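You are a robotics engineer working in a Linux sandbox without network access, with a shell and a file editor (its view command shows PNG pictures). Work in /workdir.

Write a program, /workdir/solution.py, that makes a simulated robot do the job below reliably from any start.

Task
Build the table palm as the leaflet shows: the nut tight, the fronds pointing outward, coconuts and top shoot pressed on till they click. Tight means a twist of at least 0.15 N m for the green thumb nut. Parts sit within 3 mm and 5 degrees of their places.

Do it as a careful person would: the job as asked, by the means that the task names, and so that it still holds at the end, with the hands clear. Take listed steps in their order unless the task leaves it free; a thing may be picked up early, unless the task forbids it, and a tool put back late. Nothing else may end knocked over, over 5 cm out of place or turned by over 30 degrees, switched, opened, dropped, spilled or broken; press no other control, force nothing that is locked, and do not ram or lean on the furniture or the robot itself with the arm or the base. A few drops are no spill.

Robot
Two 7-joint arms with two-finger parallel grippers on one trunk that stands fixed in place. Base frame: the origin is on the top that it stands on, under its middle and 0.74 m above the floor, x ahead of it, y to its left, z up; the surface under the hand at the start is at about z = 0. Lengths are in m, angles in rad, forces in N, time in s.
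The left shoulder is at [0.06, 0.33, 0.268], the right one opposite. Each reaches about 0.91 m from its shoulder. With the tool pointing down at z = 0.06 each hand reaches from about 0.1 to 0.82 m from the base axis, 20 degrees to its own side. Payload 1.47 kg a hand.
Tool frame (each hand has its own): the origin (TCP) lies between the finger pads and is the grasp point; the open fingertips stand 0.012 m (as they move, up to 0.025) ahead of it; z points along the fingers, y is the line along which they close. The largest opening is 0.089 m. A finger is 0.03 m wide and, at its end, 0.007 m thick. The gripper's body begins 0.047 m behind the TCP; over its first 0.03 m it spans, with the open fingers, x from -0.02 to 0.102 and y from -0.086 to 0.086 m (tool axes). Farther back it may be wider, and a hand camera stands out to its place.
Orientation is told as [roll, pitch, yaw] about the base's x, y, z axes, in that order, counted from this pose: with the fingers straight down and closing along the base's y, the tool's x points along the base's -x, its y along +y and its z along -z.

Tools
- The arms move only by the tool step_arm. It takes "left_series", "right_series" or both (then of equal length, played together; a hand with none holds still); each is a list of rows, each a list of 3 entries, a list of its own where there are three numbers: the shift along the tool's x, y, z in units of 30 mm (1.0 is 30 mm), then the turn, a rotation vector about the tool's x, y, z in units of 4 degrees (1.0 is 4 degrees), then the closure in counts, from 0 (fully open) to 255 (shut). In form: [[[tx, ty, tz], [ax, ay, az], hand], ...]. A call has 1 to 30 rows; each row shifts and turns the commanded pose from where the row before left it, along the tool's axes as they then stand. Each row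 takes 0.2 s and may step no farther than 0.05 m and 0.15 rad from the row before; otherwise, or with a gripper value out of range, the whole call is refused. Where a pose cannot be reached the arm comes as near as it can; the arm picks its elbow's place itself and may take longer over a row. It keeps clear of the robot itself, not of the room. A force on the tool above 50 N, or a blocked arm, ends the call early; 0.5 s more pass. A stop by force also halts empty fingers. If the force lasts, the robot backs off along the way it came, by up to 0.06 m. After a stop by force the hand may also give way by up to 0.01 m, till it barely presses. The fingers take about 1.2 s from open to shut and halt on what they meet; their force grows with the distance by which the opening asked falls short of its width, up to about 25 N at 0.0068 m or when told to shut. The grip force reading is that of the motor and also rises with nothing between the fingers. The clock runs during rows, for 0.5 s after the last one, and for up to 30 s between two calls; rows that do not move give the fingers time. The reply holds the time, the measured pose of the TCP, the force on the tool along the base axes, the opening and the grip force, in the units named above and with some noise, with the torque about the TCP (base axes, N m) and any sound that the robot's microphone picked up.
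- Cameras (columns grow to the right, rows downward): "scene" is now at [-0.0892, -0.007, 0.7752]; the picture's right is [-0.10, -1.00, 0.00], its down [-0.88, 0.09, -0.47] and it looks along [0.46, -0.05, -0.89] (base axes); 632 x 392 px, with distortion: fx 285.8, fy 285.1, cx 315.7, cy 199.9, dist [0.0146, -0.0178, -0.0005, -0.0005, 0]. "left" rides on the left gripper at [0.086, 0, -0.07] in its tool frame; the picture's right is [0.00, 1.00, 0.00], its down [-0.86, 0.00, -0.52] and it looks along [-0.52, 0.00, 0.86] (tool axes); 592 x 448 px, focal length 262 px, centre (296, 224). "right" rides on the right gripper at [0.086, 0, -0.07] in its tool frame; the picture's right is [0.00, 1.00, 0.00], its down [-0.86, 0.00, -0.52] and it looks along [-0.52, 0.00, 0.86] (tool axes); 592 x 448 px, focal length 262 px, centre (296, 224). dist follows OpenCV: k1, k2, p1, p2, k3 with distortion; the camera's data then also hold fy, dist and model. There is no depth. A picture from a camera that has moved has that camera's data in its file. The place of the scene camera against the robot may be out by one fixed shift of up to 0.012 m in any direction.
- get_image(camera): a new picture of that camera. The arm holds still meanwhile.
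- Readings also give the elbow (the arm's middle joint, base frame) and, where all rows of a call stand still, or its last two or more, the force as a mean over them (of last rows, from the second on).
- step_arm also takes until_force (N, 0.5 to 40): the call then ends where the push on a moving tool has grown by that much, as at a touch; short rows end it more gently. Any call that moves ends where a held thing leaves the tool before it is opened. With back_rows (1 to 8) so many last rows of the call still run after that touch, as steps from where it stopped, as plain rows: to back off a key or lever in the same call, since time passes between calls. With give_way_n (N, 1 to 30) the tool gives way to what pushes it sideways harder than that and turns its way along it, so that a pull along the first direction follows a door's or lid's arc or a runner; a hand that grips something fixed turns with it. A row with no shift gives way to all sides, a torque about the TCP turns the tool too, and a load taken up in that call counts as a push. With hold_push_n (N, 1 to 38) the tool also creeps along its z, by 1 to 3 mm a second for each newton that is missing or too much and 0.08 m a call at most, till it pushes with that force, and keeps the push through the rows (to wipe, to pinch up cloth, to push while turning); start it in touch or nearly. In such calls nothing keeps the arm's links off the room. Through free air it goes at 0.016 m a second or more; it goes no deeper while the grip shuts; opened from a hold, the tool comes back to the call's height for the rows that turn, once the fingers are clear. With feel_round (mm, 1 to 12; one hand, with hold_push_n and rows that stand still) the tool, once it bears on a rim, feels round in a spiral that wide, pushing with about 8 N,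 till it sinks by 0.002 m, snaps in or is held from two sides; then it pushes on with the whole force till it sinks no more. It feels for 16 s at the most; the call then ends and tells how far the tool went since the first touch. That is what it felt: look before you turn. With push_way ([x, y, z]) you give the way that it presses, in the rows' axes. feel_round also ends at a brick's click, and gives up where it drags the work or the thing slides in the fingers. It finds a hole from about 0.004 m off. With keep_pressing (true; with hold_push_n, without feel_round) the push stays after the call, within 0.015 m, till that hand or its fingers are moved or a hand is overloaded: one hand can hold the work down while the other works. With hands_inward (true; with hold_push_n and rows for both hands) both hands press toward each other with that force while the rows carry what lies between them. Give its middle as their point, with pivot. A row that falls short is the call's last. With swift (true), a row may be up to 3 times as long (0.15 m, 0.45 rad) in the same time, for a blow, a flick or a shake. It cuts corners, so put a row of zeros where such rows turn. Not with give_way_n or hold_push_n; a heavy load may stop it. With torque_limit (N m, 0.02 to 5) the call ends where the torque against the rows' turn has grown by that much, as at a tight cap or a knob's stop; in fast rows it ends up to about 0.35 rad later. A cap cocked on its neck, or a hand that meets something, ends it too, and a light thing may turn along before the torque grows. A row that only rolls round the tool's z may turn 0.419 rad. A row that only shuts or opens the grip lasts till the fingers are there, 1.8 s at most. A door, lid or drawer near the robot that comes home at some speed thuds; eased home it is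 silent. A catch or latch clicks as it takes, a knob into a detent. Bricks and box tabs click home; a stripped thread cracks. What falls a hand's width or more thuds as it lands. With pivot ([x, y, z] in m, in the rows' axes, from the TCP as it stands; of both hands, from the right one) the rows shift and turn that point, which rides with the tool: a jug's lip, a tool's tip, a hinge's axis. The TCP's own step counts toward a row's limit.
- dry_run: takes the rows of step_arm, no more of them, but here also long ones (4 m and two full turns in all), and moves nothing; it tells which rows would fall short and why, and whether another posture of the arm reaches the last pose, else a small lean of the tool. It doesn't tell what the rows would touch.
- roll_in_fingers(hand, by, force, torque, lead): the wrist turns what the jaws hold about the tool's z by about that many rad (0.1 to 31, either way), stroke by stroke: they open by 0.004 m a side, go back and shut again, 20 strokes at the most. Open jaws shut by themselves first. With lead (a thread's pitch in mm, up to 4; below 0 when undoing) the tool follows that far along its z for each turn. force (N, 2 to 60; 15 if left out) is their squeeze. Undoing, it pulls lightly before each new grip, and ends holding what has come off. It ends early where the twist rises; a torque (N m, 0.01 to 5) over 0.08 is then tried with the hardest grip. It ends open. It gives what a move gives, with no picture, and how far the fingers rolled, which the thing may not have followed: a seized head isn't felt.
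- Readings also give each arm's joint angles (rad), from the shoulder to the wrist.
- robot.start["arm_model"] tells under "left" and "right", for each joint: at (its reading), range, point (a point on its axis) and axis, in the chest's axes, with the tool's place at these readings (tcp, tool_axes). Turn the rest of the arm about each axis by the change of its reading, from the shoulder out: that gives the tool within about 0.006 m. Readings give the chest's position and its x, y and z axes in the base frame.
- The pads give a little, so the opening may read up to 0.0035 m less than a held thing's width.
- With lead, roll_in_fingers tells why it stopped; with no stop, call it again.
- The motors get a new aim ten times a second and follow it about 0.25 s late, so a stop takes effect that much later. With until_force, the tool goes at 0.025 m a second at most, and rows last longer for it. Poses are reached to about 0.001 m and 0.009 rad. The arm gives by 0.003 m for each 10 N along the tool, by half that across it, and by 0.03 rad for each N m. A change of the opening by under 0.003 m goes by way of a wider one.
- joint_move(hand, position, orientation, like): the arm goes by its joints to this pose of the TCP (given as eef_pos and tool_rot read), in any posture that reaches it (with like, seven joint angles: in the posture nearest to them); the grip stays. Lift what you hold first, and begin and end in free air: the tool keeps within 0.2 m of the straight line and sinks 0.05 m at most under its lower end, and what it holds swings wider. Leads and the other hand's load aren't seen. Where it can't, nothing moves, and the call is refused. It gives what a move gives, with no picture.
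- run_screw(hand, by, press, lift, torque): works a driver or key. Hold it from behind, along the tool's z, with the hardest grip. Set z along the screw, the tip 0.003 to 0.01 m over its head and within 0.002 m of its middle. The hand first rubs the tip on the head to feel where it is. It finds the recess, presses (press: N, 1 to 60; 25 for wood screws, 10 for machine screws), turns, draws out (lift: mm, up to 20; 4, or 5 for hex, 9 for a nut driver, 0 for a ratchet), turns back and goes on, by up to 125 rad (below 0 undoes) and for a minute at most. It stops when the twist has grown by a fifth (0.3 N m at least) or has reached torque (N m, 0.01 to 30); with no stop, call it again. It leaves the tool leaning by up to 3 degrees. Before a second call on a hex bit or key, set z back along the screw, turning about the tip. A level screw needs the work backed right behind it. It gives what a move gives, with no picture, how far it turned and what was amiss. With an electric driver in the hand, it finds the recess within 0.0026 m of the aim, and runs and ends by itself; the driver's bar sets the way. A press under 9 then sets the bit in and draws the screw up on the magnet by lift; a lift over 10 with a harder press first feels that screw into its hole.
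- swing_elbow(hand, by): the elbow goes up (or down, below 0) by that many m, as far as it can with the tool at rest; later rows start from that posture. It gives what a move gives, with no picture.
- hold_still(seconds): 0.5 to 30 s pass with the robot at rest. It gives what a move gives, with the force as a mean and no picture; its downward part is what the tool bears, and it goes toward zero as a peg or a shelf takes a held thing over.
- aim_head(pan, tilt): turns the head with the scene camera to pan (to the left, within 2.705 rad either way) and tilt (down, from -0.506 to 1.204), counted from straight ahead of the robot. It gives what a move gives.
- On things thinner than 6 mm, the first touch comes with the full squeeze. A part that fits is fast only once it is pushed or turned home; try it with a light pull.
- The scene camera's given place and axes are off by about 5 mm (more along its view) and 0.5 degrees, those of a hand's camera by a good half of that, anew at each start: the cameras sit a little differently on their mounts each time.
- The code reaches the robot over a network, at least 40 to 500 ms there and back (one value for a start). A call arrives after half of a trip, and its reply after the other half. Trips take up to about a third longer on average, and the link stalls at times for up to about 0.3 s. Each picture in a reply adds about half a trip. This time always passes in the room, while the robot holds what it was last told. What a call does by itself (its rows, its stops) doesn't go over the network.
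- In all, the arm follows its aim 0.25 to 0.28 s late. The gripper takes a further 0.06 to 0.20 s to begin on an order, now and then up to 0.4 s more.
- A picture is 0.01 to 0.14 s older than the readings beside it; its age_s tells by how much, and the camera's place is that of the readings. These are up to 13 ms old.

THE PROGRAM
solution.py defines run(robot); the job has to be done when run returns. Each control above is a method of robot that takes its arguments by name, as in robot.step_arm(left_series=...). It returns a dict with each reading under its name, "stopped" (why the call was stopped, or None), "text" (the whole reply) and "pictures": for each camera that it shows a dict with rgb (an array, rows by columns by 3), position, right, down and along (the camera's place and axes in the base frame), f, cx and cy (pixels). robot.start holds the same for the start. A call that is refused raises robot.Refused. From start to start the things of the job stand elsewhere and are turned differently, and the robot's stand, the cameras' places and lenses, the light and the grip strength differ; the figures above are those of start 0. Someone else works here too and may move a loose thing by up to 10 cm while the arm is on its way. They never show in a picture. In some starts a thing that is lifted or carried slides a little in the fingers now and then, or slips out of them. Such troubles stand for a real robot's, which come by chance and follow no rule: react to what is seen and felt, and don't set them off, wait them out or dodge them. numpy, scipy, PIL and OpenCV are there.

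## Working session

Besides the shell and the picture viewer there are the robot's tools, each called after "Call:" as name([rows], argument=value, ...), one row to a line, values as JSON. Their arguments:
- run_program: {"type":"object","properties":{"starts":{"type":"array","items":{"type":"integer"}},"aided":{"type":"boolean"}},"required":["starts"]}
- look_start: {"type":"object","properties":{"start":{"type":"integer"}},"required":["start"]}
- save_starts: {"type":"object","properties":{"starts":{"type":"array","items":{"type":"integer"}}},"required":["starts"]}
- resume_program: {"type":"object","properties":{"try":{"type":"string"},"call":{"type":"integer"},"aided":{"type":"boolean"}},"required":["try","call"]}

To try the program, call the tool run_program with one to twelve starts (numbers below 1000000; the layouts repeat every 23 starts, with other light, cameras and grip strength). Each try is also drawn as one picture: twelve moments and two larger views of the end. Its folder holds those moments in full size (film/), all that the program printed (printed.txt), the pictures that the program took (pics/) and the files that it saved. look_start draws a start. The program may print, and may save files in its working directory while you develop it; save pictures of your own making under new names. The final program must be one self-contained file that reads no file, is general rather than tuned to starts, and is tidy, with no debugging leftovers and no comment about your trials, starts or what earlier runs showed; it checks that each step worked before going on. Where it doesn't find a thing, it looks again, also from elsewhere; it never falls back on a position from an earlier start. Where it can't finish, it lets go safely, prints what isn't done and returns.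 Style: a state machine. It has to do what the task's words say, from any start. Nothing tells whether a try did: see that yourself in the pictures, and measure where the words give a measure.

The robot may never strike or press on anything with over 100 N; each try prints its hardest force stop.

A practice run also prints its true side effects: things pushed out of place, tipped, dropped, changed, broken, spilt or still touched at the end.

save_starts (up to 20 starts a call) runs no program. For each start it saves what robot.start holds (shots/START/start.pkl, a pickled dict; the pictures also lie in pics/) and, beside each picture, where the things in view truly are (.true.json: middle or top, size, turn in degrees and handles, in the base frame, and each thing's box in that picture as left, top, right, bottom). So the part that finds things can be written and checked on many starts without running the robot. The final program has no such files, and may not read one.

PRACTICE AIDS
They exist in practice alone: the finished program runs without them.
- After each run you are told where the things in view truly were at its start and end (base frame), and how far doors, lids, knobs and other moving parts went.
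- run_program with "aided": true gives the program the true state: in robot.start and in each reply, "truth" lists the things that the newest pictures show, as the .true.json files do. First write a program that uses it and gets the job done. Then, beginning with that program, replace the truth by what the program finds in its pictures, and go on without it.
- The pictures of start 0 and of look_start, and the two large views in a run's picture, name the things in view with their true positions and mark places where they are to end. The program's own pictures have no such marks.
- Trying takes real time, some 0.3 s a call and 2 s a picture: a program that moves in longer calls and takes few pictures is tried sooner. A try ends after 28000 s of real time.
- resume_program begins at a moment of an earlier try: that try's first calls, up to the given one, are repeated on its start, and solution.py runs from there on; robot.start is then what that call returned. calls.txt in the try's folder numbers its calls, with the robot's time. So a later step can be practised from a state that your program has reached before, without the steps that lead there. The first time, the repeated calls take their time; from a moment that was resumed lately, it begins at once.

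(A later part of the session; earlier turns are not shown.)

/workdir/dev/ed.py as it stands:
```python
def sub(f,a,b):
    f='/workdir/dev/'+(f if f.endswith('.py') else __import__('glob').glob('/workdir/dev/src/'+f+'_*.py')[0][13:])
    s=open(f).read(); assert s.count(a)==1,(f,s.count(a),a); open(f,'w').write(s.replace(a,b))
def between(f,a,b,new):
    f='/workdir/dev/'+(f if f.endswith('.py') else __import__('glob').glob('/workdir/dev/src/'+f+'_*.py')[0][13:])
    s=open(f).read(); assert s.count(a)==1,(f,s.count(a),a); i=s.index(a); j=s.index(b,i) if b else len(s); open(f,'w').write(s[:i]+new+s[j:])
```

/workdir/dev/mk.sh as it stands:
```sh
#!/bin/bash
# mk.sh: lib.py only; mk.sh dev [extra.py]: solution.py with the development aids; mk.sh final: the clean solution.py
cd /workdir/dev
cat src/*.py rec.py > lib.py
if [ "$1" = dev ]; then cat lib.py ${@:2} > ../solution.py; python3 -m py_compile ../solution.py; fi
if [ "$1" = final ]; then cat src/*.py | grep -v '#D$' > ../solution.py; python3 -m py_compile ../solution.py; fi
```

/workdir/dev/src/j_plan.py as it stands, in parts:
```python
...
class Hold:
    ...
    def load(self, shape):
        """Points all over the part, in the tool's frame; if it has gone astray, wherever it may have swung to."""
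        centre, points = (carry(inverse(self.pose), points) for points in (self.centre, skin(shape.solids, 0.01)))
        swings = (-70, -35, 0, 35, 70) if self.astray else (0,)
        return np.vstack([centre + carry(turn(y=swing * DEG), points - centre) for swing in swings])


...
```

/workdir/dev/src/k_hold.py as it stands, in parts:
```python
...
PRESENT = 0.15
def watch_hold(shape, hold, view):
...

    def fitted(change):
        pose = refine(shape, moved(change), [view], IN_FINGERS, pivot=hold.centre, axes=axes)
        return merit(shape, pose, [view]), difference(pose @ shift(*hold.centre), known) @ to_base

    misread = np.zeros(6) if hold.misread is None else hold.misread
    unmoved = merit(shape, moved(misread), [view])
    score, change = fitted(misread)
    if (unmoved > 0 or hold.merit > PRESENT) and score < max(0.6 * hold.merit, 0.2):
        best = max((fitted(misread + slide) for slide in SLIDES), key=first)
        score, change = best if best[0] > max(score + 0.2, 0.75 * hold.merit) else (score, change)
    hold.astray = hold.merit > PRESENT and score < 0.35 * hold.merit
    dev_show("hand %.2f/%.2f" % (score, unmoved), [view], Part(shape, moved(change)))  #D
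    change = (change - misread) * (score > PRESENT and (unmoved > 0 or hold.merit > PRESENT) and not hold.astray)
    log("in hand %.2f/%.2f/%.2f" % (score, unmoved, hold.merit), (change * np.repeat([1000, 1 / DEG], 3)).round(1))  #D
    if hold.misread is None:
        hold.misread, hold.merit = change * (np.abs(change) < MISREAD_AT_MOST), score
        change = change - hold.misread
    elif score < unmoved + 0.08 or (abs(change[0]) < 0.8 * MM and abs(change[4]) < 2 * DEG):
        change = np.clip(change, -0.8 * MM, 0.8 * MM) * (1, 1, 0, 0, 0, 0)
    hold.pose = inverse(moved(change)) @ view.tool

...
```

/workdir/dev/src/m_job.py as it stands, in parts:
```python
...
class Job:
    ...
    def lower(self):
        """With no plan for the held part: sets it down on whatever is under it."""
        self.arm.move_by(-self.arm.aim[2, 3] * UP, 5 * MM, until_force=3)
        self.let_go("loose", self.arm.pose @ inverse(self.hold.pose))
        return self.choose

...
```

```bash
cd /workdir/dev; export OMP_NUM_THREADS=1 OPENBLAS_NUM_THREADS=1; cat > e29.py <<'E'
from ed import *
sub('k','''    if (unmoved > 0 or hold.merit > PRESENT) and score < max(0.6 * hold.merit, 0.2):
''','''    in_view = max(unmoved, hold.merit) > 0
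    if in_view and score < max(0.6 * hold.merit, 0.2):
''')
sub('k','''(score > PRESENT and (unmoved > 0 or hold.merit > PRESENT) and not hold.astray)''','''(in_view and score > PRESENT and not hold.astray)''')
E
python3 e29.py; ./mk.sh; ls lay; (timeout 570 python3 t26.py 90 46 48 49 50 54 56 60 > /tmp/a1.txt 2>&1 &  timeout 570 python3 t26.py 68 70 74 75 76 78 80 81 > /tmp/a2.txt 2>&1; wait); cat /tmp/a1.txt /tmp/a2.txt
```

```text
lay46.pkl
lay48.pkl
lay49.pkl
lay50.pkl
lay54.pkl
lay56.pkl
lay60.pkl
lay68.pkl
lay70.pkl
lay74.pkl
lay75.pkl
lay76.pkl
lay78.pkl
lay80.pkl
lay81.pkl
lay82.pkl
lay84.pkl
lay85.pkl
lay86.pkl
lay87.pkl
lay88.pkl
lay89.pkl
lay90.pkl
90 94s finish NUT NONE [486.  57.] t89 0s | fr t:l3.8 a-32/10 p:l3.1 a-32/10 t11 8s | fr t:l3.9 c-15/9 p:l3.1 c-15/9 t11 6s | fr t:l4.0 a-32/10 p:l3.4 a-32/10 t1 3s | fr t:l4.3 a-32/10 m:l3.2 a-32/10 t11 0s | fr t:l42.4 b0/0 m:l2.0 b0/0 t2 44s
46 61s finish fr t:l6.7 c0/9 p:l4.1 c0/9 t2 7s | fr t:l11.4 a-32/10 p:l10.6 a-32/10 t1 8s | fr t:r7.7 c-180/0 h:l5.4 a32/-10 m:l1.7 a32/-10 t156 4s | fr t:r8.7 a-32/10 m:r1.6 a-32/10 t11 1s
48 70s finish fr t:l3.7 c-15/9 p:l3.2 c-15/9 t1 6s | fr t:l6.7 e-15/0 p:l5.1 e-15/0 t1 10s | fr t:r4.1 c-15/0 p:r3.9 c-15/0 t11 7s | fr t:l9.8 a32/-10 m:l2.7 a32/-10 t11 2s | fr t:l13.3 a-32/10 m:l3.5 a-32/10 t11 1s
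49 42s finish fr t:l4.1 d0/0 p:l1.2 d0/0 t67 2s | fr t:r5.5 d0/0 h:l3.9 a-32/10 m:l1.6 a-32/10 t66 8s | fr t:l3.5 a32/-10 m:l1.8 a32/-10 t11 4s | fr t:l3.5 a32/-10 m:l1.8 a32/-10 t11 1s | fr t:l4.4 a32/-10 m:l2.3 a32/-10 t11 0s | fr t:l4.8 a32/-10 m:l2.8 a32/-10 t11 0s
50 57s finish fr t:l4.1 c0/-9 p:l3.8 c0/-9 t1 8s | fr t:l5.5 a32/-10 p:l4.7 a32/-10 t11 6s | fr t:l3.7 a32/-10 m:l2.0 a32/-10 t11 3s | fr t:l6.1 a-32/10 m:l2.6 a-32/10 t11 2s | fr t:l10.1 a32/-10 m:l2.6 a32/-10 t12 1s
54 75s finish co t:l9.8 b120/0 p:l6.3 b120/0 t131 8s | co t:r5.2 b-75/0 p:r4.0 b-75/0 t90 5s | fr t:r4.4 c0/-9 p:r4.0 c0/-9 t1 9s | fr t:l4.0 a-32/10 p:l3.3 a-32/10 t3 8s | fr t:l5.0 e-45/0 p:l3.1 e-45/0 t1 6s
56 49s finish fr t:l7.8 a32/-10 m:l1.7 a32/-10 t11 3s | fr t:l7.8 a-32/10 m:l1.7 a-32/10 t12 1s | fr t:l9.4 a32/-10 m:l2.1 a32/-10 t11 0s | to t:r3.3 b-90/-9 h:l2.3 a0/0 m:l0.0 a0/0 t85 5s
60 42s finish fr t:l6.5 d0/0 h:r4.1 a32/-10 m:r1.7 a32/-10 t67 5s
68 89s finish fr t:r7.8 e0/0 p:r4.6 e0/0 t11 13s | fr t:r4.6 e0/0 p:r3.1 e0/0 t1 9s | fr t:l3.8 a32/-10 m:l2.8 a32/-10 t11 4s | fr t:r9.4 c-180/0 h:l7.3 a-32/10 m:l3.6 a-32/10 t156 3s
70 61s finish fr t:r5.4 a32/-10 p:r4.1 a32/-10 t3 9s | fr t:l7.8 a-32/10 m:l1.6 a-32/10 t11 3s | fr t:l8.9 a32/-10 m:l1.7 a32/-10 t11 1s
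74 51s finish nu t:l1.7 b-30/0 p:l1.1 b-30/0 t0 1s | fr t:r3.8 c15/0 p:r3.5 c15/0 t11 9s | fr t:l7.3 a-32/10 m:l1.7 a-32/10 t11 1s | fr t:r7.8 a-32/10 m:r1.7 a-32/10 t11 0s
75 78s finish fr t:r5.3 c15/0 p:r3.9 c15/0 t2 9s | fr t:l4.2 a-32/10 p:l3.5 a-32/10 t1 8s | fr t:r5.0 c0/-9 p:r4.2 c0/-9 t11 6s | fr t:l5.3 a-32/10 m:l3.5 a-32/10 t0 2s | fr t:l7.5 a-32/10 m:l3.9 a-32/10 t1 1s
76 60s finish fr t:r10.0 a-32/10 h:l9.2 c-180/0 h:r5.8 a32/-10 m:r2.1 a32/-10 t4 10s | fr t:r7.4 a32/-10 m:r3.6 a32/-10 t2 1s
78 53s finish fr t:r5.4 a-32/10 m:r1.6 a-32/10 t11 1s | fr t:r7.7 a-32/10 m:r1.7 a-32/10 t11 0s
80 45s finish fr t:l6.0 a-32/10 m:l1.6 a-32/10 t10 4s | fr t:l4.3 a32/-10 m:l2.7 a32/-10 t10 2s | fr t:l9.8 a32/-10 m:l1.7 a32/-10 t12 1s
81 54s finish fr t:l5.1 a-32/10 m:l2.0 a-32/10 t1 3s | fr t:r10.0 a-32/10 m:r3.3 a-32/10 t11 2s | fr t:l11.1 a32/-10 m:l3.5 a32/-10 t11 1s
```

```bash
cd /workdir; ls shots | tr '\n' ' '; python3 - <<'E'
import json,glob
for s in (21,44,67,90,113,182):
    for f in glob.glob('/workdir/shots/%d/**/*.true.json'%s,recursive=True):
        t=json.load(open(f)); t=t if isinstance(t,list) else t.get('things',t)
        for x in t:
            if 'nut' in str(x).lower() and 'coco' not in str(x).lower(): print(s,f[-25:],x)
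E
grep -a -i "nut" runs/027_start182/printed.txt | head; grep -a "^found" runs/01*_start90/log.txt runs/00*_start90/log.txt 2>/dev/null| grep -a " nut"
```

```text
0 1 10 11 12 13 14 15 16 17 18 19 2 20 21 22 3 4 5 6 7 8 9 Not done: 1 medium ring not built in, 2 small ring not built in, 1 collar not built in, 3 coconut not built in, 1 crown not built in, 1 nut not built in, 6 frond not built in, 1 top shoot not built in, nut not tight. Troubles: ['plan: no way to take the medium ring', 'plan: no way to take the medium ring', 'plan: no way to take the medium ring']
```

```bash
cd /workdir/dev; export OMP_NUM_THREADS=1 OPENBLAS_NUM_THREADS=1; (timeout 570 python3 t26.py 82 84 85 86 > /tmp/a1.txt 2>&1 &  timeout 570 python3 t26.py 87 88 89 > /tmp/a2.txt 2>&1; timeout 200 python3 u9.py 027_start182 183 >> /tmp/a2.txt 2>&1; wait); cat /tmp/a1.txt /tmp/a2.txt; cat u9.py
```

```text
82 57s finish me t:r5.4 a54/-9 m:r1.7 a54/-9 t0 1s | nu t:l2.5 b-30/0 p:l1.9 b-30/0 t0 1s | fr t:l4.9 c15/0 p:l3.7 c15/0 t0 9s | fr t:l5.1 a-32/10 m:l3.0 a-32/10 t13 3s | fr t:l12.0 a-32/10 m:l3.6 a-32/10 t15 2s | fr t:l12.0 a32/-10 m:l5.1 a32/-10 t10 1s
84 43s finish co t:l3.5 a-30/7 m:l1.7 a-30/7 t0 1s | fr t:l3.7 a32/-10 m:l2.8 a32/-10 t11 2s | fr t:l4.3 a-32/10 m:l3.4 a-32/10 t2 1s
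85 56s finish nu t:l1.3 b-30/0 p:l1.1 b-30/0 t0 1s | fr t:l4.9 a-32/10 p:l4.3 a-32/10 t0 12s | fr t:l3.2 c-15/0 p:l3.1 c-15/0 t11 4s | fr t:l4.7 a32/-10 p:l3.6 a32/-10 t2 3s | fr t:r10.9 a-32/10 m:r1.7 a-32/10 t11 0s
86 49s finish fr t:r6.0 e30/0 p:r3.7 e30/0 t12 9s | fr t:r4.4 c15/0 p:r3.8 c15/0 t3 2s | fr t:l7.8 a-32/10 m:l1.7 a-32/10 t11 0s
87 93s finish COCONUT NONE [  -6. -300.] t131 0s | fr t:r6.9 c-15/9 p:r5.5 c-15/9 t10 18s | fr t:l4.4 c15/0 p:l4.2 c15/0 t11 13s | fr t:r5.4 e-15/0 p:r3.6 e-15/0 t12 8s | fr t:l3.8 a-32/10 m:l3.3 a-32/10 t2 3s | fr t:l5.3 a32/-10 m:l3.9 a32/-10 t11 1s | to t:r3.9 a-30/-7 m:r0.5 a-30/-7 t0 1s
88 43s finish COCONUT NONE [524. 409.] t57 0s | nu t:l2.6 b-30/0 p:l1.7 b-30/0 t0 1s | fr t:l8.5 a32/-10 m:l2.3 a32/-10 t11 2s | fr t:l6.4 a32/-10 m:l2.7 a32/-10 t11 0s
89 81s finish me t:r3.9 a-37/3 m:r1.2 a-37/3 t0 1s | nu t:r2.1 b-15/0 p:r1.8 b-15/0 t0 2s | fr t:r5.1 c15/0 p:r4.4 c15/0 t2 6s | fr t:l7.8 a-32/10 p:l6.6 a-32/10 t2 9s | fr t:l5.3 c0/-9 p:l4.9 c0/-9 t11 3s | fr t:r4.2 a-32/10 m:r3.4 a-32/10 t11 1s | to t:r1.7 c-15/0 p:r1.1 c-15/0 t0 5s
0 medium ring [169. 294.   8.] take:r 4.8 a-37/3 > mount:r 1.3 a-37/3 [ -5. -37.   0.] 6.7 1.1s
from t36 import *
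from t26 import nm
d='/workdir/runs/'+sys.argv[1]
for n,J,v in states(d,'choose'):
    if n>=int(sys.argv[2]): break
T=J.table; shape=shape_due(T); seats=free_seats(T,shape)
for p in T.those('loose',shape):
  F=p.failures
  for k in sorted({0,len(F)}):
    p.failures=F[:k]; t=time.time(); pl=Planner(T,p,seats); q=pl.first_step(); print(k,p.shape.name,(p.middle*1000).round(),dev_name(q,shape) if q else None, q and (np.array(tool_angles(q.tool))/DEG).round(),q and round(q.room*1000,1),'%.1fs'%(time.time()-t))
```

```bash
cd /workdir; ls -R shots/21 | head -20; python3 - <<'E'
import json,glob
for f in glob.glob('/workdir/shots/21/**/*.true.json',recursive=True):
    t=json.load(open(f)); print(f, type(t), (list(t.keys()) if isinstance(t,dict) else len(t)))
    L=t if isinstance(t,list) else next(v for v in t.values() if isinstance(v,list))
    print([(x.get('name'),x.get('middle') or x.get('top')) for x in L])
E
ls runs/027_start182/pics | head -80 | tr '\n' ' '
```

```text
shots/21:
pics
start.pkl

shots/21/pics:
000_left.json
000_left.png
000_left.true.json
000_right.json
000_right.png
000_right.true.json
000_scene.json
000_scene.png
000_scene.true.json
/workdir/shots/21/pics/000_scene.true.json <class 'dict'> ['time_s', 'things']
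[('large trunk ring', None), ('large trunk ring', None), ('medium trunk ring', None), ('medium trunk ring', None), ('small trunk ring', None), ('small trunk ring', None), ('coconut collar', None), ('palm crown', None), ('palm frond', None), ('palm frond', None), ('palm frond', None), ('palm frond', None), ('palm frond', None), ('small coconut', None), ('small coconut', None), ('small coconut', None)]
/workdir/shots/21/pics/000_right.true.json <class 'dict'> ['time_s', 'things']
[('large trunk ring', None), ('large trunk ring', None), ('medium trunk ring', None), ('medium trunk ring', None), ('small trunk ring', None), ('small trunk ring', None), ('coconut collar', None), ('palm crown', None), ('palm frond', None), ('palm frond', None), ('palm frond', None), ('palm frond', None), ('palm frond', None), ('small coconut', None), ('small coconut', None), ('small coconut', None)]
/workdir/shots/21/pics/000_left.true.json <class 'dict'> ['time_s', 'things']
[('large trunk ring', None), ('large trunk ring', None), ('medium trunk ring', None), ('medium trunk ring', None), ('small trunk ring', None), ('small trunk ring', None), ('coconut collar', None), ('palm crown', None), ('palm frond', None), ('palm frond', None), ('palm frond', None), ('palm frond', None), ('palm frond', None), ('small coconut', None), ('small coconut', None), ('small coconut', None)]
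000_left.json 000_left.png 000_right.json 000_right.png 000_scene.json 000_scene.png 002_left.json 002_left.png 003_right.json 003_right.png 007_left.json 007_left.png 008_right.json 008_right.png 010_left.json 010_left.png 011_right.json 011_right.png 014_left.json 014_left.png 015_right.json 015_right.png 017_left.json 017_left.png 018_right.json 018_right.png 021_left.json 021_left.png 022_right.json 022_right.png 024_left.json 024_left.png 025_right.json 025_right.png 028_left.json 028_left.png 029_right.json 029_right.png 031_left.json 031_left.png 032_right.json 032_right.png 034_left.json 034_left.png 035_right.json 035_right.png 038_left.json 038_left.png 039_right.json 039_right.png 041_left.json 041_left.png 042_right.json 042_right.png 044_left.json 044_left.png 045_right.json 045_right.png 048_left.json 048_left.png 049_right.json 049_right.png 051_left.json 051_left.png 052_right.json 052_right.png 054_left.json 054_left.png 055_right.json 055_right.png 058_left.json 058_left.png 059_right.json 059_right.png 061_left.json 061_left.png 062_right.json 062_right.png 064_left.json 064_left.png 
```

```bash
cd /workdir/runs/027_start182/pics; python3 -c "
import cv2,numpy as np
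n=['000_scene','000_right','000_left','002_left','003_right','007_left']
ims=[cv2.resize(cv2.imread(f'{k}.png'),(632,448)) for k in n]
cv2.imwrite('/workdir/v/a.png',np.vstack([np.hstack(ims[:3]),np.hstack(ims[3:])]))
"
```

```text
(no output)
```

View /workdir/v/a.png

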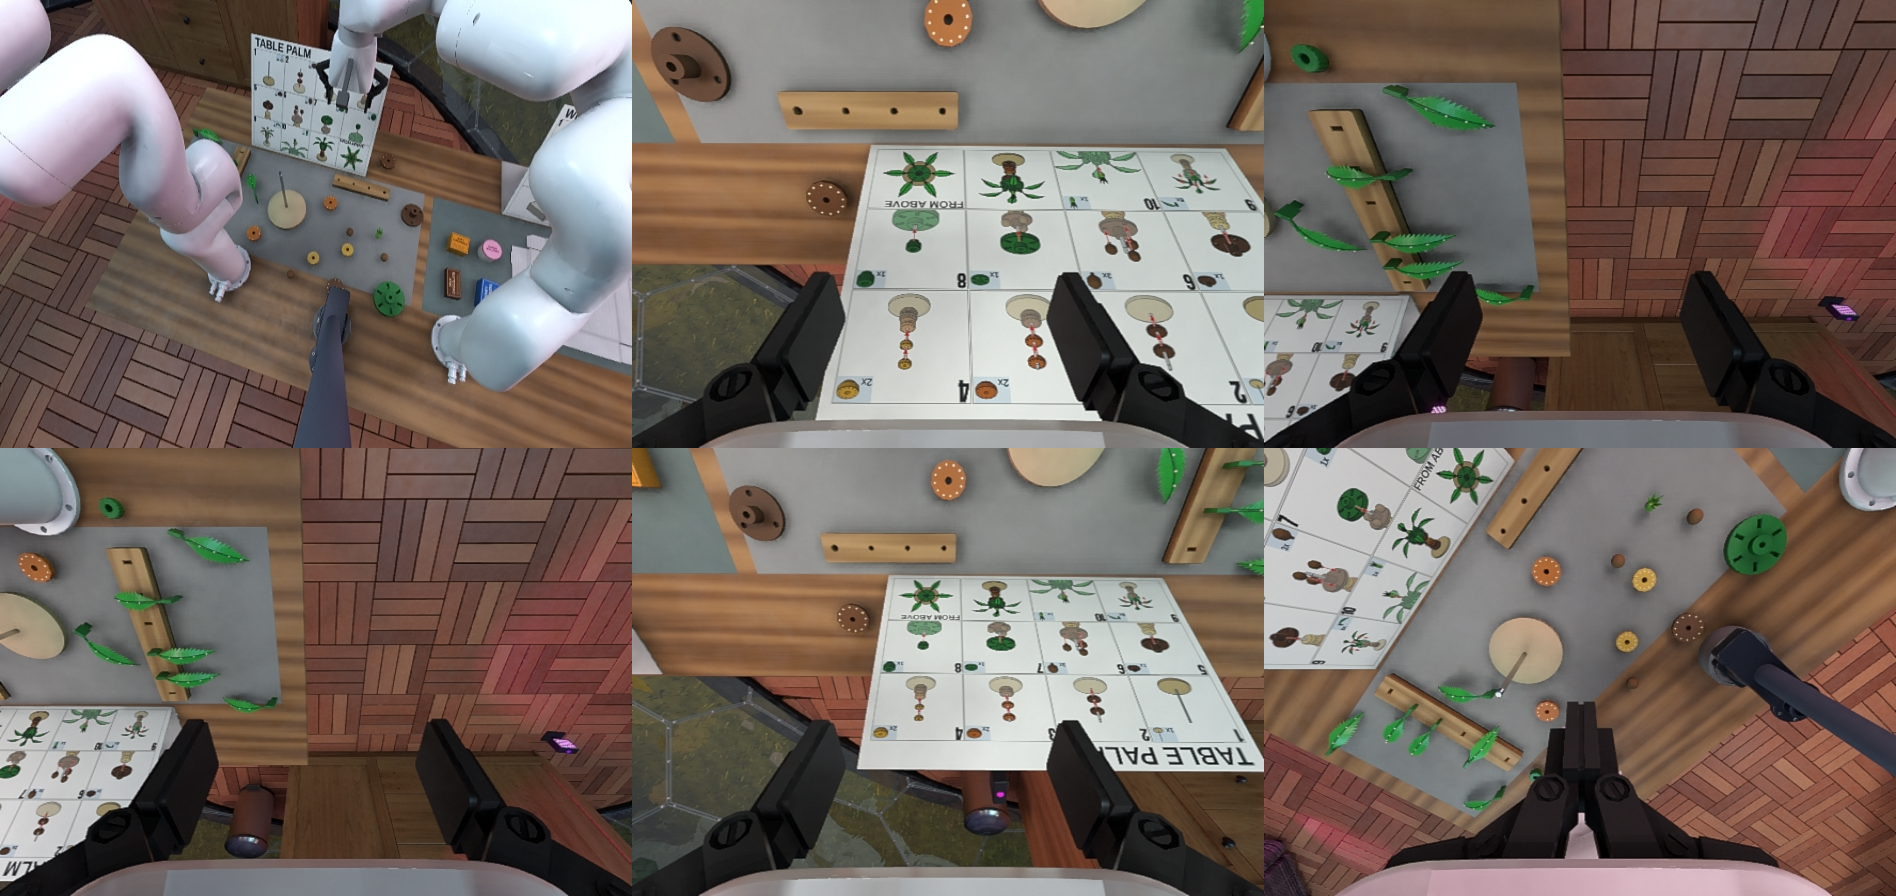

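```bash
cd /workdir/dev; export OMP_NUM_THREADS=1 OPENBLAS_NUM_THREADS=1; cat rec.py | head -120; cat src/c_view.py | head -110
```

```text
# ---------------------------------------------------------------- development only
import pickle, os, time, traceback
np.set_printoptions(precision=4, suppress=True, linewidth=170)
LOGF = None
def log(*a):
    global LOGF
    if LOGF is None: LOGF = open('log.txt', 'w')
    print(*a, file=LOGF, flush=True)
def extra(r):
    return [l for l in r.get('text', '').split('\n') if l and not l.startswith(('time', 'left_', 'right_', 'chest', 'head', 'left joints allow', 'right joints allow'))]
class Recorder:
    def __init__(s, robot):
        s._r = robot; s.start = robot.start; s.Refused = robot.Refused; s._f = open('rec.pkl', 'wb'); s.n = 0; s.npic = 0
        pickle.dump(('start', {}, robot.start), s._f)
    def __getattr__(s, name):
        if name.startswith('_'): raise AttributeError(name)
        def call(**k):
            r = getattr(s._r, name)(**k); s.n += 1
            q = dict(r); q.pop('truth', None)
            if q.get('pictures'):
                q['pictures'] = {c: dict(p, rgb=cv2.imencode('.png', p['rgb'])[1]) for c, p in q['pictures'].items()}
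            pickle.dump((name, k, q), s._f); s._f.flush()
            if name == 'get_image':
                s.npic += 1; r['pictures'][k['camera']]['tag'] = s.n
            elif name != 'dry_run':
                hs = [h for h in ('left', 'right') if h + '_series' in k or k.get('hand') == h] or ['left', 'right']
                o = {a: b for a, b in k.items() if 'series' not in a and a != 'push_way'}
                log('  #%d %.1f %s' % (s.n, r['time'], name), o or '', *['%s n%d %s F%s M%s g%.4f/%.0f' % (h[0], len(k.get(h + '_series', [])), r[h + '_eef_pos'], r[h + '_ft_force'], r[h + '_moment'], r[h + '_finger_gap'], r[h + '_gripper_force']) for h in hs], (r['stopped'] or '')[:70], [x[:230] for x in extra(r) if not x.startswith('stopped in')] or '')
            return r
        return call
def read_rec(d):
    out = []
    with open(d + '/rec.pkl', 'rb') as f:
        while True:
            try: out.append(pickle.load(f))
            except Exception: return out
def unpack(r, n=None):
    r = dict(r)
    if r.get('pictures'): r['pictures'] = {c: dict(p, tag=n, rgb=cv2.imdecode(p['rgb'], 1) if p['rgb'].ndim < 3 else p['rgb']) for c, p in r['pictures'].items()}
    return r
class EndOfRecord(BaseException): pass
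class Replay:
    class Refused(Exception): pass
    def __init__(s, d):
        s._c = read_rec(d); s.start = s._c[0][2]; s.n = 0
    def __getattr__(s, name):
        if name.startswith('_'): raise AttributeError(name)
        def call(**k):
            s.n += 1
            if s.n >= len(s._c) or s._c[s.n][0] != name: raise EndOfRecord((s.n, name))
            return unpack(s._c[s.n][2], s.n)
        return call
def load_views(d):
    """all views of a recorded run, by call number, and the arms"""
    rb = Replay(d); arms = {h: Arm(rb, h) for h in ('left', 'right')}; V = {}
    for n, (name, k, r) in enumerate(rb._c):
        if 'left_eef_pos' in r:
            for a in arms.values(): a.readings = r
        if name == 'get_image':
            c = k['camera']
            if c in arms:
                V[n] = View(unpack(r, n)['pictures'][c], arms[c]); V[n].readings = arms[c].readings
    return arms, V

import copyreg, sys, types
if __name__ not in sys.modules or sys.modules[__name__].__dict__ is not globals():
    class _M(types.ModuleType):
        def __getattr__(s, n):
            if n in _G: return _G[n]
            raise AttributeError(n)
    _G = globals(); _MOD = _M(__name__)
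else: _MOD = sys.modules[__name__]
DEV_LIMIT = 99
DEV_IMS = []
def _shape(name): return [k for k in KIT if k.name == name][0]
copyreg.pickle(Shape, lambda s: (_shape, (s.name,)))
def _view(d):
    v = object.__new__(View); v.__dict__.update(d); v.rgb = cv2.imdecode(v.rgb, 1); v.liked = (None, None); return v
def _pack(v):
    if 'png' not in v.__dict__: v.png = cv2.imencode('.png', v.rgb)[1]
    return _view, ({**{k: v.__dict__[k] for k in ('arm', 'gap', 'size', 'focal', 'centre', 'told', 'tool')}, 'rgb': v.png},)
copyreg.pickle(View, _pack)
def _grip(name, i): return GRIPS[_shape(name)][i]
copyreg.pickle(Grip, lambda g: (_grip, [(s.name, i) for s in GRIPS for i, x in enumerate(GRIPS[s]) if x is g][0]))
class _P(pickle.Pickler):
    def persistent_id(s, o):
        if isinstance(o, Recorder): return 'robot'
        if isinstance(o, Arm): return o.side
DEV_LOCKS = []
def dev_lock():
    import fcntl
    f = open('/tmp/palm_lock%d' % (os.getpid() % 2), 'w'); fcntl.flock(f, fcntl.LOCK_EX); DEV_LOCKS.append(f)
def dev_state(job, state):
    import ctypes, gc
    if DEV_LOCKS: gc.collect()
    ctypes.CDLL('libc.so.6').malloc_trim(0)
    while DEV_LOCKS: DEV_LOCKS.pop().close()
    sys.modules[__name__] = _MOD
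    if state.__name__ in DEV_CK:
        with open('ck%d.pkl' % job.robot.n, 'wb') as f:
            _P(f).dump((state.__name__, {**job.__dict__, **({'views': []} if state.__name__ != 'take' else {})}, [{k: v for k, v in a.__dict__.items() if k != 'readings'} for a in job.arms]))
DEV_CK = ('choose', 'proceed', 'screw', 'enter', 'lift')
def dev_trouble(job, e):
    log('!! TROUBLE', repr(e))
    if not isinstance(e, (Setback, job.robot.Refused)):
        log(traceback.format_exc()); job.bugs = getattr(job, 'bugs', 0) + 1
        if job.bugs > 1: job.fruitless = 99
def dev_name(q, shape):
    return '%s:%s %.1f %s%d/%d' % (q.kind, q.arm.side[0], q.cost, 'abcdef'[GRIPS[shape].index(q.hold.grip)], *q.hold.family[2:4]) + (' > ' + dev_name(q.then, shape) if q.then else '')
def dev_step(job):
    q = job.step
    log('step', dev_name(q, job.part.shape), 'open %.0f' % (q.hold.opening * 1000), 'at', (q.pose[:3, 3] * 1000).round(), 'tool', (np.array(tool_angles(q.tool)) / DEG).round(), 'out', q.way_out)
def dev_target_old(job, view):
    s = job.part.shape; T = job.table
    target = T.those('built', {COCONUT: COLLAR, FROND: CROWN, SHOOT: NUT}.get(s, BASE))[0]
    v = view.without(job.part.solids); seen = refine(target.shape, target.pose, [v], ON_TABLE)
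    log('target %.2f' % merit(target.shape, target.pose, [v]), (difference(seen, target.pose) * np.repeat([1000, 1 / DEG], 3)).round(1))
def dev_load(job, path):

# ---------------------------------------------------------------- pictures

LENS = shift(0.086, 0, -0.07) @ turn(y=-31.14 * DEG) @ turn(z=90 * DEG)


def camera_frame(picture):
    axes = np.array([picture["right"], picture["down"], picture["along"]], float).T
    return frame(picture["position"], Rotation.from_matrix(axes).as_matrix())


def hue(colours):
    """Red and blue against green, on a log scale: a colour without its brightness."""
    logs = np.log(np.maximum(colours, 0) + 4)
    return logs[..., [0, 2]] - logs[..., 1:2]


def sample(image, pixels):
    pixels = np.asarray(pixels, np.float32)
    flat = pixels.reshape(-1, 2)
    padded = np.pad(flat, ((0, 256 - len(flat) % 256), (0, 0))).reshape(-1, 256, 2)
    values = cv2.remap(image, padded, None, cv2.INTER_LINEAR).reshape((-1,) + image.shape[2:])
    return values[:len(flat)].reshape(pixels.shape[:-1] + image.shape[2:])


class View:
    """A picture from a hand's camera."""

    def __init__(self, picture, arm):
        self.arm, self.gap = arm, arm.gap
        self.rgb = np.ascontiguousarray(picture["rgb"])
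        self.size = np.array(self.rgb.shape[1::-1])
        self.focal = picture["f"]
        self.centre = np.array([picture["cx"], picture["cy"]]) - 0.5
        self.told = camera_frame(picture)
        self.tool = self.told @ inverse(LENS)
        self.liked = None, None

    @cached_property
    def halved(self):
        half = object.__new__(View)
        half.arm, half.gap, half.told, half.tool, half.liked = self.arm, self.gap, self.told, self.tool, (None, None)
        half.size, half.focal, half.centre = self.size // 2, self.focal / 2, (self.centre - 0.5) / 2
        half.rgb = cv2.resize(self.rgb, tuple(half.size), interpolation=cv2.INTER_AREA)
        half.free = cv2.erode(self.free, np.ones((2, 2)))[1::2, 1::2]
        return half

    def without(self, solids):
        """The same picture, with these solids left out like the hand."""
        other, covered = copy.copy(self), np.zeros_like(self.free)
        for solid in solids:
            if self.local(solid)[:, 2].min() > 0.01:
                self.paint(covered, solid, 1)
        other.__dict__.pop("halved", None)
        other.free = self.free * (1 - cv2.dilate(covered, np.ones((7, 7))))
        return other

    def coarse(self, place):
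        """The picture at a size that gives about a millimetre a pixel at this place."""
        return self.halved if norm(self.eye - place) < 0.21 else self

    @cached_property
    def colour(self):
        return cv2.GaussianBlur(self.rgb.astype(np.float32), (0, 0), 0.6)

    @cached_property
    def free(self):
        """The pixels that the hand does not hide."""
        free = np.zeros(self.rgb.shape[:2], np.uint8)
        free[3:-3, 3:-3] = 1
        for solid in hand_solids(self.gap)[:5]:
            self.paint(free, carry(self.tool, solid), 0)
        return cv2.erode(free, np.ones((3, 3)))

    @cached_property
    def edges(self):
        """How clear an edge (0 to 255) lies at each pixel, across each of eight directions."""
        across, down = (cv2.Sobel(self.colour, -1, *order, scale=1 / 8) for order in ((1, 0), (0, 1)))
        xx, xy, yy = (cv2.transform(a * b, np.ones((1, 3))) for a, b in ((across, across), (across, down), (down, down)))
        total = np.sqrt(xx + yy)
        directions = np.arange(8) * np.pi / 8
        along = [np.cos(a) ** 2 * xx + np.sin(2 * a) * xy + np.sin(a) ** 2 * yy for a in directions]
        slopes = [np.maximum(total * (np.maximum(square, 0) / (xx + yy + 1e-6)) ** 2 - 1, 0) for square in along]
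        return np.array([255 * slope / (slope + 4) for slope in slopes], np.uint8)

    @cached_property
    def sparkle(self):
        """How much whiter each pixel is than those round it."""
        pale = self.rgb.min(2).astype(np.float32)
        return cv2.GaussianBlur(pale, (0, 0), 1.2) - cv2.GaussianBlur(pale, (0, 0), 2.4)

    @cached_property
    def white_spots(self):
        """Pixel positions of small bright dots."""
        pale, peak = self.rgb.min(2).astype(np.float32), self.sparkle
        rows, columns = np.nonzero((peak == cv2.dilate(peak, np.ones((3, 3)))) & (peak > 3) & (self.free > 0))
        spots = []
        for index, (dy, dx) in ((columns, (0, 1)), (rows, (1, 0))):
            before, here, after = (peak[rows + k * dy, columns + k * dx] for k in (-1, 0, 1))
            spots.append(index + (after - before) / (2 * (2 * here - before - after) + 1e-6))
        spots = np.column_stack(spots)
        if not len(spots):
            return spots
        round_about = sample(pale, spots[:, None] + circle(4.0, 0, 12)[:, :2])
        centre = sample(pale, spots)
        return spots[np.sort(round_about)[:, -2] < centre - 0.5 * (centre - np.median(round_about, 1))]

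    def likeness(self, shape):
        if self.liked[0] is not shape:
            self.liked = shape, np.uint8(255 * np.sqrt(shape.likeness(hue(self.colour))))
```

```bash
cd /workdir/dev; sed -n '1,/^class Relief/p' src/g_terrain.py; ls *.py | tr '\n' ' '; grep -l "find_parts" *.py
```

```text
# ---------------------------------------------------------------- what stands on the table

CELL = 4 * MM
MAP_CORNER = np.array([-0.4, -1.15])
MAP_CELLS = (400, 575)


def cells(points):
    index = np.floor((points[..., :2] - MAP_CORNER) / CELL).astype(int)
    return np.clip(index[..., 0], 0, MAP_CELLS[0] - 1), np.clip(index[..., 1], 0, MAP_CELLS[1] - 1)


def mark_footprint(mask, points, value=1):
    outline = cv2.convexHull((((points[:, :2] - MAP_CORNER) / CELL - 0.5)[:, ::-1] * 16).astype(np.int32))
    return cv2.fillConvexPoly(mask, outline, float(value), shift=4)


def footprint(points, margin=0.0):
    """The map's cells under a convex solid."""
    return widened(mark_footprint(np.zeros(MAP_CELLS, np.uint8), points), margin) > 0


def widened(heights, margin):
    size = 2 * int(round(margin / CELL)) + 1
    return cv2.dilate(heights, cv2.getStructuringElement(cv2.MORPH_ELLIPSE, (size, size)))


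class Scan:
    """What three pictures, taken side by side, show of the things' surfaces."""

    def __init__(self, views):
        self.views, self.view = views, views[0]
        self.points = surface_points(views)
        columns, rows = np.rint(self.view.project(self.points)).astype(int).T
        self.colours = self.view.colour[rows, columns]
        self.level = np.median(np.r_[0, self.points[np.abs(self.points[:, 2]) < 0.008, 2]])
        self.heights = np.full(self.view.rgb.shape[:2], -1, np.float32)
        self.heights[rows, columns] = self.points[:, 2]

    def verdict(self, points):
        """+1 for points that this scan sees too, -1 for points that it sees through."""
        pixels = np.rint(self.view.project(points))
        near = sample(cv2.dilate(self.heights, np.ones((7, 7))) + 1, pixels) - 1
        here = sample(self.heights + 1, pixels) - 1
        tolerance = 0.008 + 0.1 * points[:, 2]
        return 1 * (np.abs(near - points[:, 2]) < tolerance) - 1 * ((here > -0.5) & (near < points[:, 2] - tolerance))

    def heights_apart_from(self, parts, others):
        """The height over each cell (NaN: not seen), without the parts and without what the other scans see through."""
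        masks = np.zeros((2,) + self.heights.shape, np.uint8)
        for part in parts:
            for corners in part.solids:
                if self.view.local(corners)[:, 2].min() > 0.02:
                    self.view.paint(masks[int(corners[:, 2].max() > 0.07)], corners, 1)
        low, tall = (sample(widened(mask, 9 * CELL), self.view.project(self.points)) > 0 for mask in masks)
        points = self.points[(self.points[:, 2] > -0.015) & ~tall & ~(low & (self.points[:, 2] < 0.08))]
        raised = points[:, 2] > 0.012
        if raised.any():
            raised[raised] = sum(other.verdict(points[raised]) for other in others) < 0
        points = points[~raised]
        heights = np.full(MAP_CELLS, -1, np.float32)
        np.maximum.at(heights, cells(points), np.maximum(points[:, 2] - self.level, 0))
        heights = np.minimum(heights, ndimage.rank_filter(heights, -3, 3))
        return np.where(heights < 0, np.nan, heights)


def tall_things(heights, unseen):
    """Things that stand high, their gaps filled. They may slope down on any side where no ground was seen."""
    tall = np.where(heights > 0.06, heights, 0)
    patches, _ = ndimage.label(widened(np.uint8(tall > 0), 5 * CELL))
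    sizes = np.bincount(patches[tall > 0], minlength=patches.max() + 1)
    tall[sizes[patches] < 14] = 0
    slope = np.where(sizes[patches] > 150, tall, 0)
    distance, nearest = ndimage.distance_transform_edt(tall == 0, return_indices=True)
    nearby = np.minimum(tall[tuple(nearest)] + 1.7 * CELL * np.float32(distance), tall.max())
    for patch in np.nonzero(sizes > 150)[0]:
        outline = footprint(MAP_CORNER + (np.argwhere((patches == patch) & (tall > 0)) + 0.5) * CELL)
        tall = np.where(outline & (tall == 0), nearby, tall)
    for _ in range(20):
        slope = np.maximum(slope, widened(slope, 2 * CELL) - 3.5 * CELL)
    ground = ndimage.uniform_filter(np.float32(~unseen & (heights < 0.011)), 5) > 0.4
    return np.where(unseen & (widened(np.uint8(ground), 5 * CELL) == 0), np.maximum(slope, tall), tall)


def low_things(heights, unseen, hidden):
    """Things that lie low. The scans show them too wide, so they are trimmed, except toward what is hidden."""
    heights = np.where(unseen, -widened(-widened(heights, 4 * CELL), 4 * CELL), heights)
    heights = np.where(hidden, 0.06, cv2.medianBlur(np.minimum(heights, 0.06), 5))
    heights = -widened(-heights, 2 * CELL)
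    patches, _ = ndimage.label((heights > 0.009) & ~hidden)
    return heights * (patches > 0) * (np.bincount(patches.ravel())[patches] > 25)


class Relief:
base.py cv0.py dbg.py dr.py dr2.py dr3.py dr4.py dr5.py e1.py e10.py e2.py e26.py e27.py e28.py e29.py e3.py e4.py e5.py e6.py e7.py e8.py e9.py ecommon.py ed.py edge0.py exp.py fr.py lib.py mkck.py mont.py p3.py p4.py plot.py q1.py rec.py show.py sm.py t1.py t10.py t11.py t12.py t13.py t14.py t15.py t16.py t17.py t18.py t19.py t2.py t20.py t21.py t22.py t23.py t24.py t25.py t26.py t27.py t28.py t29.py t3.py t30.py t31.py t32.py t33.py t34.py t35.py t36.py t4.py t5.py t6.py t7.py t8.py t9.py u1.py u10.py u11.py u12.py u13.py u14.py u15.py u16.py u17.py u2.py u3.py u4.py u5.py u6.py u7.py u8.py u9.py v1.py v2.py v3.py lib.py
t21.py
t22.py
t25.py
```

```bash
cd /workdir/dev; ls; wc -l src/*; cat mk.sh; ls ../runs | tail -20
```

```text
base.py
beads.npy
ck
corr.txt
corr0r.npy
corr0r2.npy
cv0.py
dbg.py
dr.py
dr2.py
dr3.py
dr4.py
dr5.py
dry_019.pkl
dry_020.pkl
e1.py
e10.py
e2.py
e26.py
e27.py
e28.py
e29.py
e3.py
e4.py
e5.py
e6.py
e7.py
e8.py
e9.py
ecommon.py
ed.py
edge0.py
exp.py
fr.py
lay
lg.sh
lib.py
mk.sh
mkck.py
mont.py
o1.txt
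o2.txt
p1.txt
p2.txt
p3.py
p4.py
plot.py
q1.py
rec.py
resume.txt
self2.pkl
selfc.pkl
show.py
sm.py
src
src_020
src_022
src_024
src_025
src_027
src_v1
t1.py
t10.py
t11.py
t12.py
t13.py
t14.py
t15.py
t16.py
t17.py
t18.py
t19.py
t2.py
t20.py
t21.py
t22.py
t23.py
t24.py
t25.py
t26.py
t27.py
t28.py
t29.py
t3.py
t30.py
t31.py
t32.py
t33.py
t34.py
t35.py
t36.py
t4.py
t5.py
t6.py
t7.py
t8.py
t9.py
u1.py
u10.py
u11.py
u12.py
u13.py
u14.py
u15.py
u16.py
u17.py
u2.py
u3.py
u4.py
u5.py
u6.py
u7.py
u8.py
u9.py
v1.py
v2.py
v3.py
   123 src/a_geometry.py
   242 src/b_arm.py
   185 src/c_view.py
    72 src/d_hand.py
   200 src/e_fit.py
    63 src/f_parts.py
   146 src/g_terrain.py
   276 src/h_table.py
   160 src/i_find.py
   416 src/j_plan.py
    64 src/k_hold.py
   109 src/l_palm.py
   580 src/m_job.py
  2636 total
#!/bin/bash
# mk.sh: lib.py only; mk.sh dev [extra.py]: solution.py with the development aids; mk.sh final: the clean solution.py
cd /workdir/dev
cat src/*.py rec.py > lib.py
if [ "$1" = dev ]; then cat lib.py ${@:2} > ../solution.py; python3 -m py_compile ../solution.py; fi
if [ "$1" = final ]; then cat src/*.py | grep -v '#D$' > ../solution.py; python3 -m py_compile ../solution.py; fi
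025_start143
025_start144
025_start145
025_start148
025_start149
025_start150
025_start151
026_start150
027_start161
027_start164
027_start166
027_start173
027_start174
027_start177
027_start178
027_start179
027_start180
027_start181
027_start182
027_start183
```

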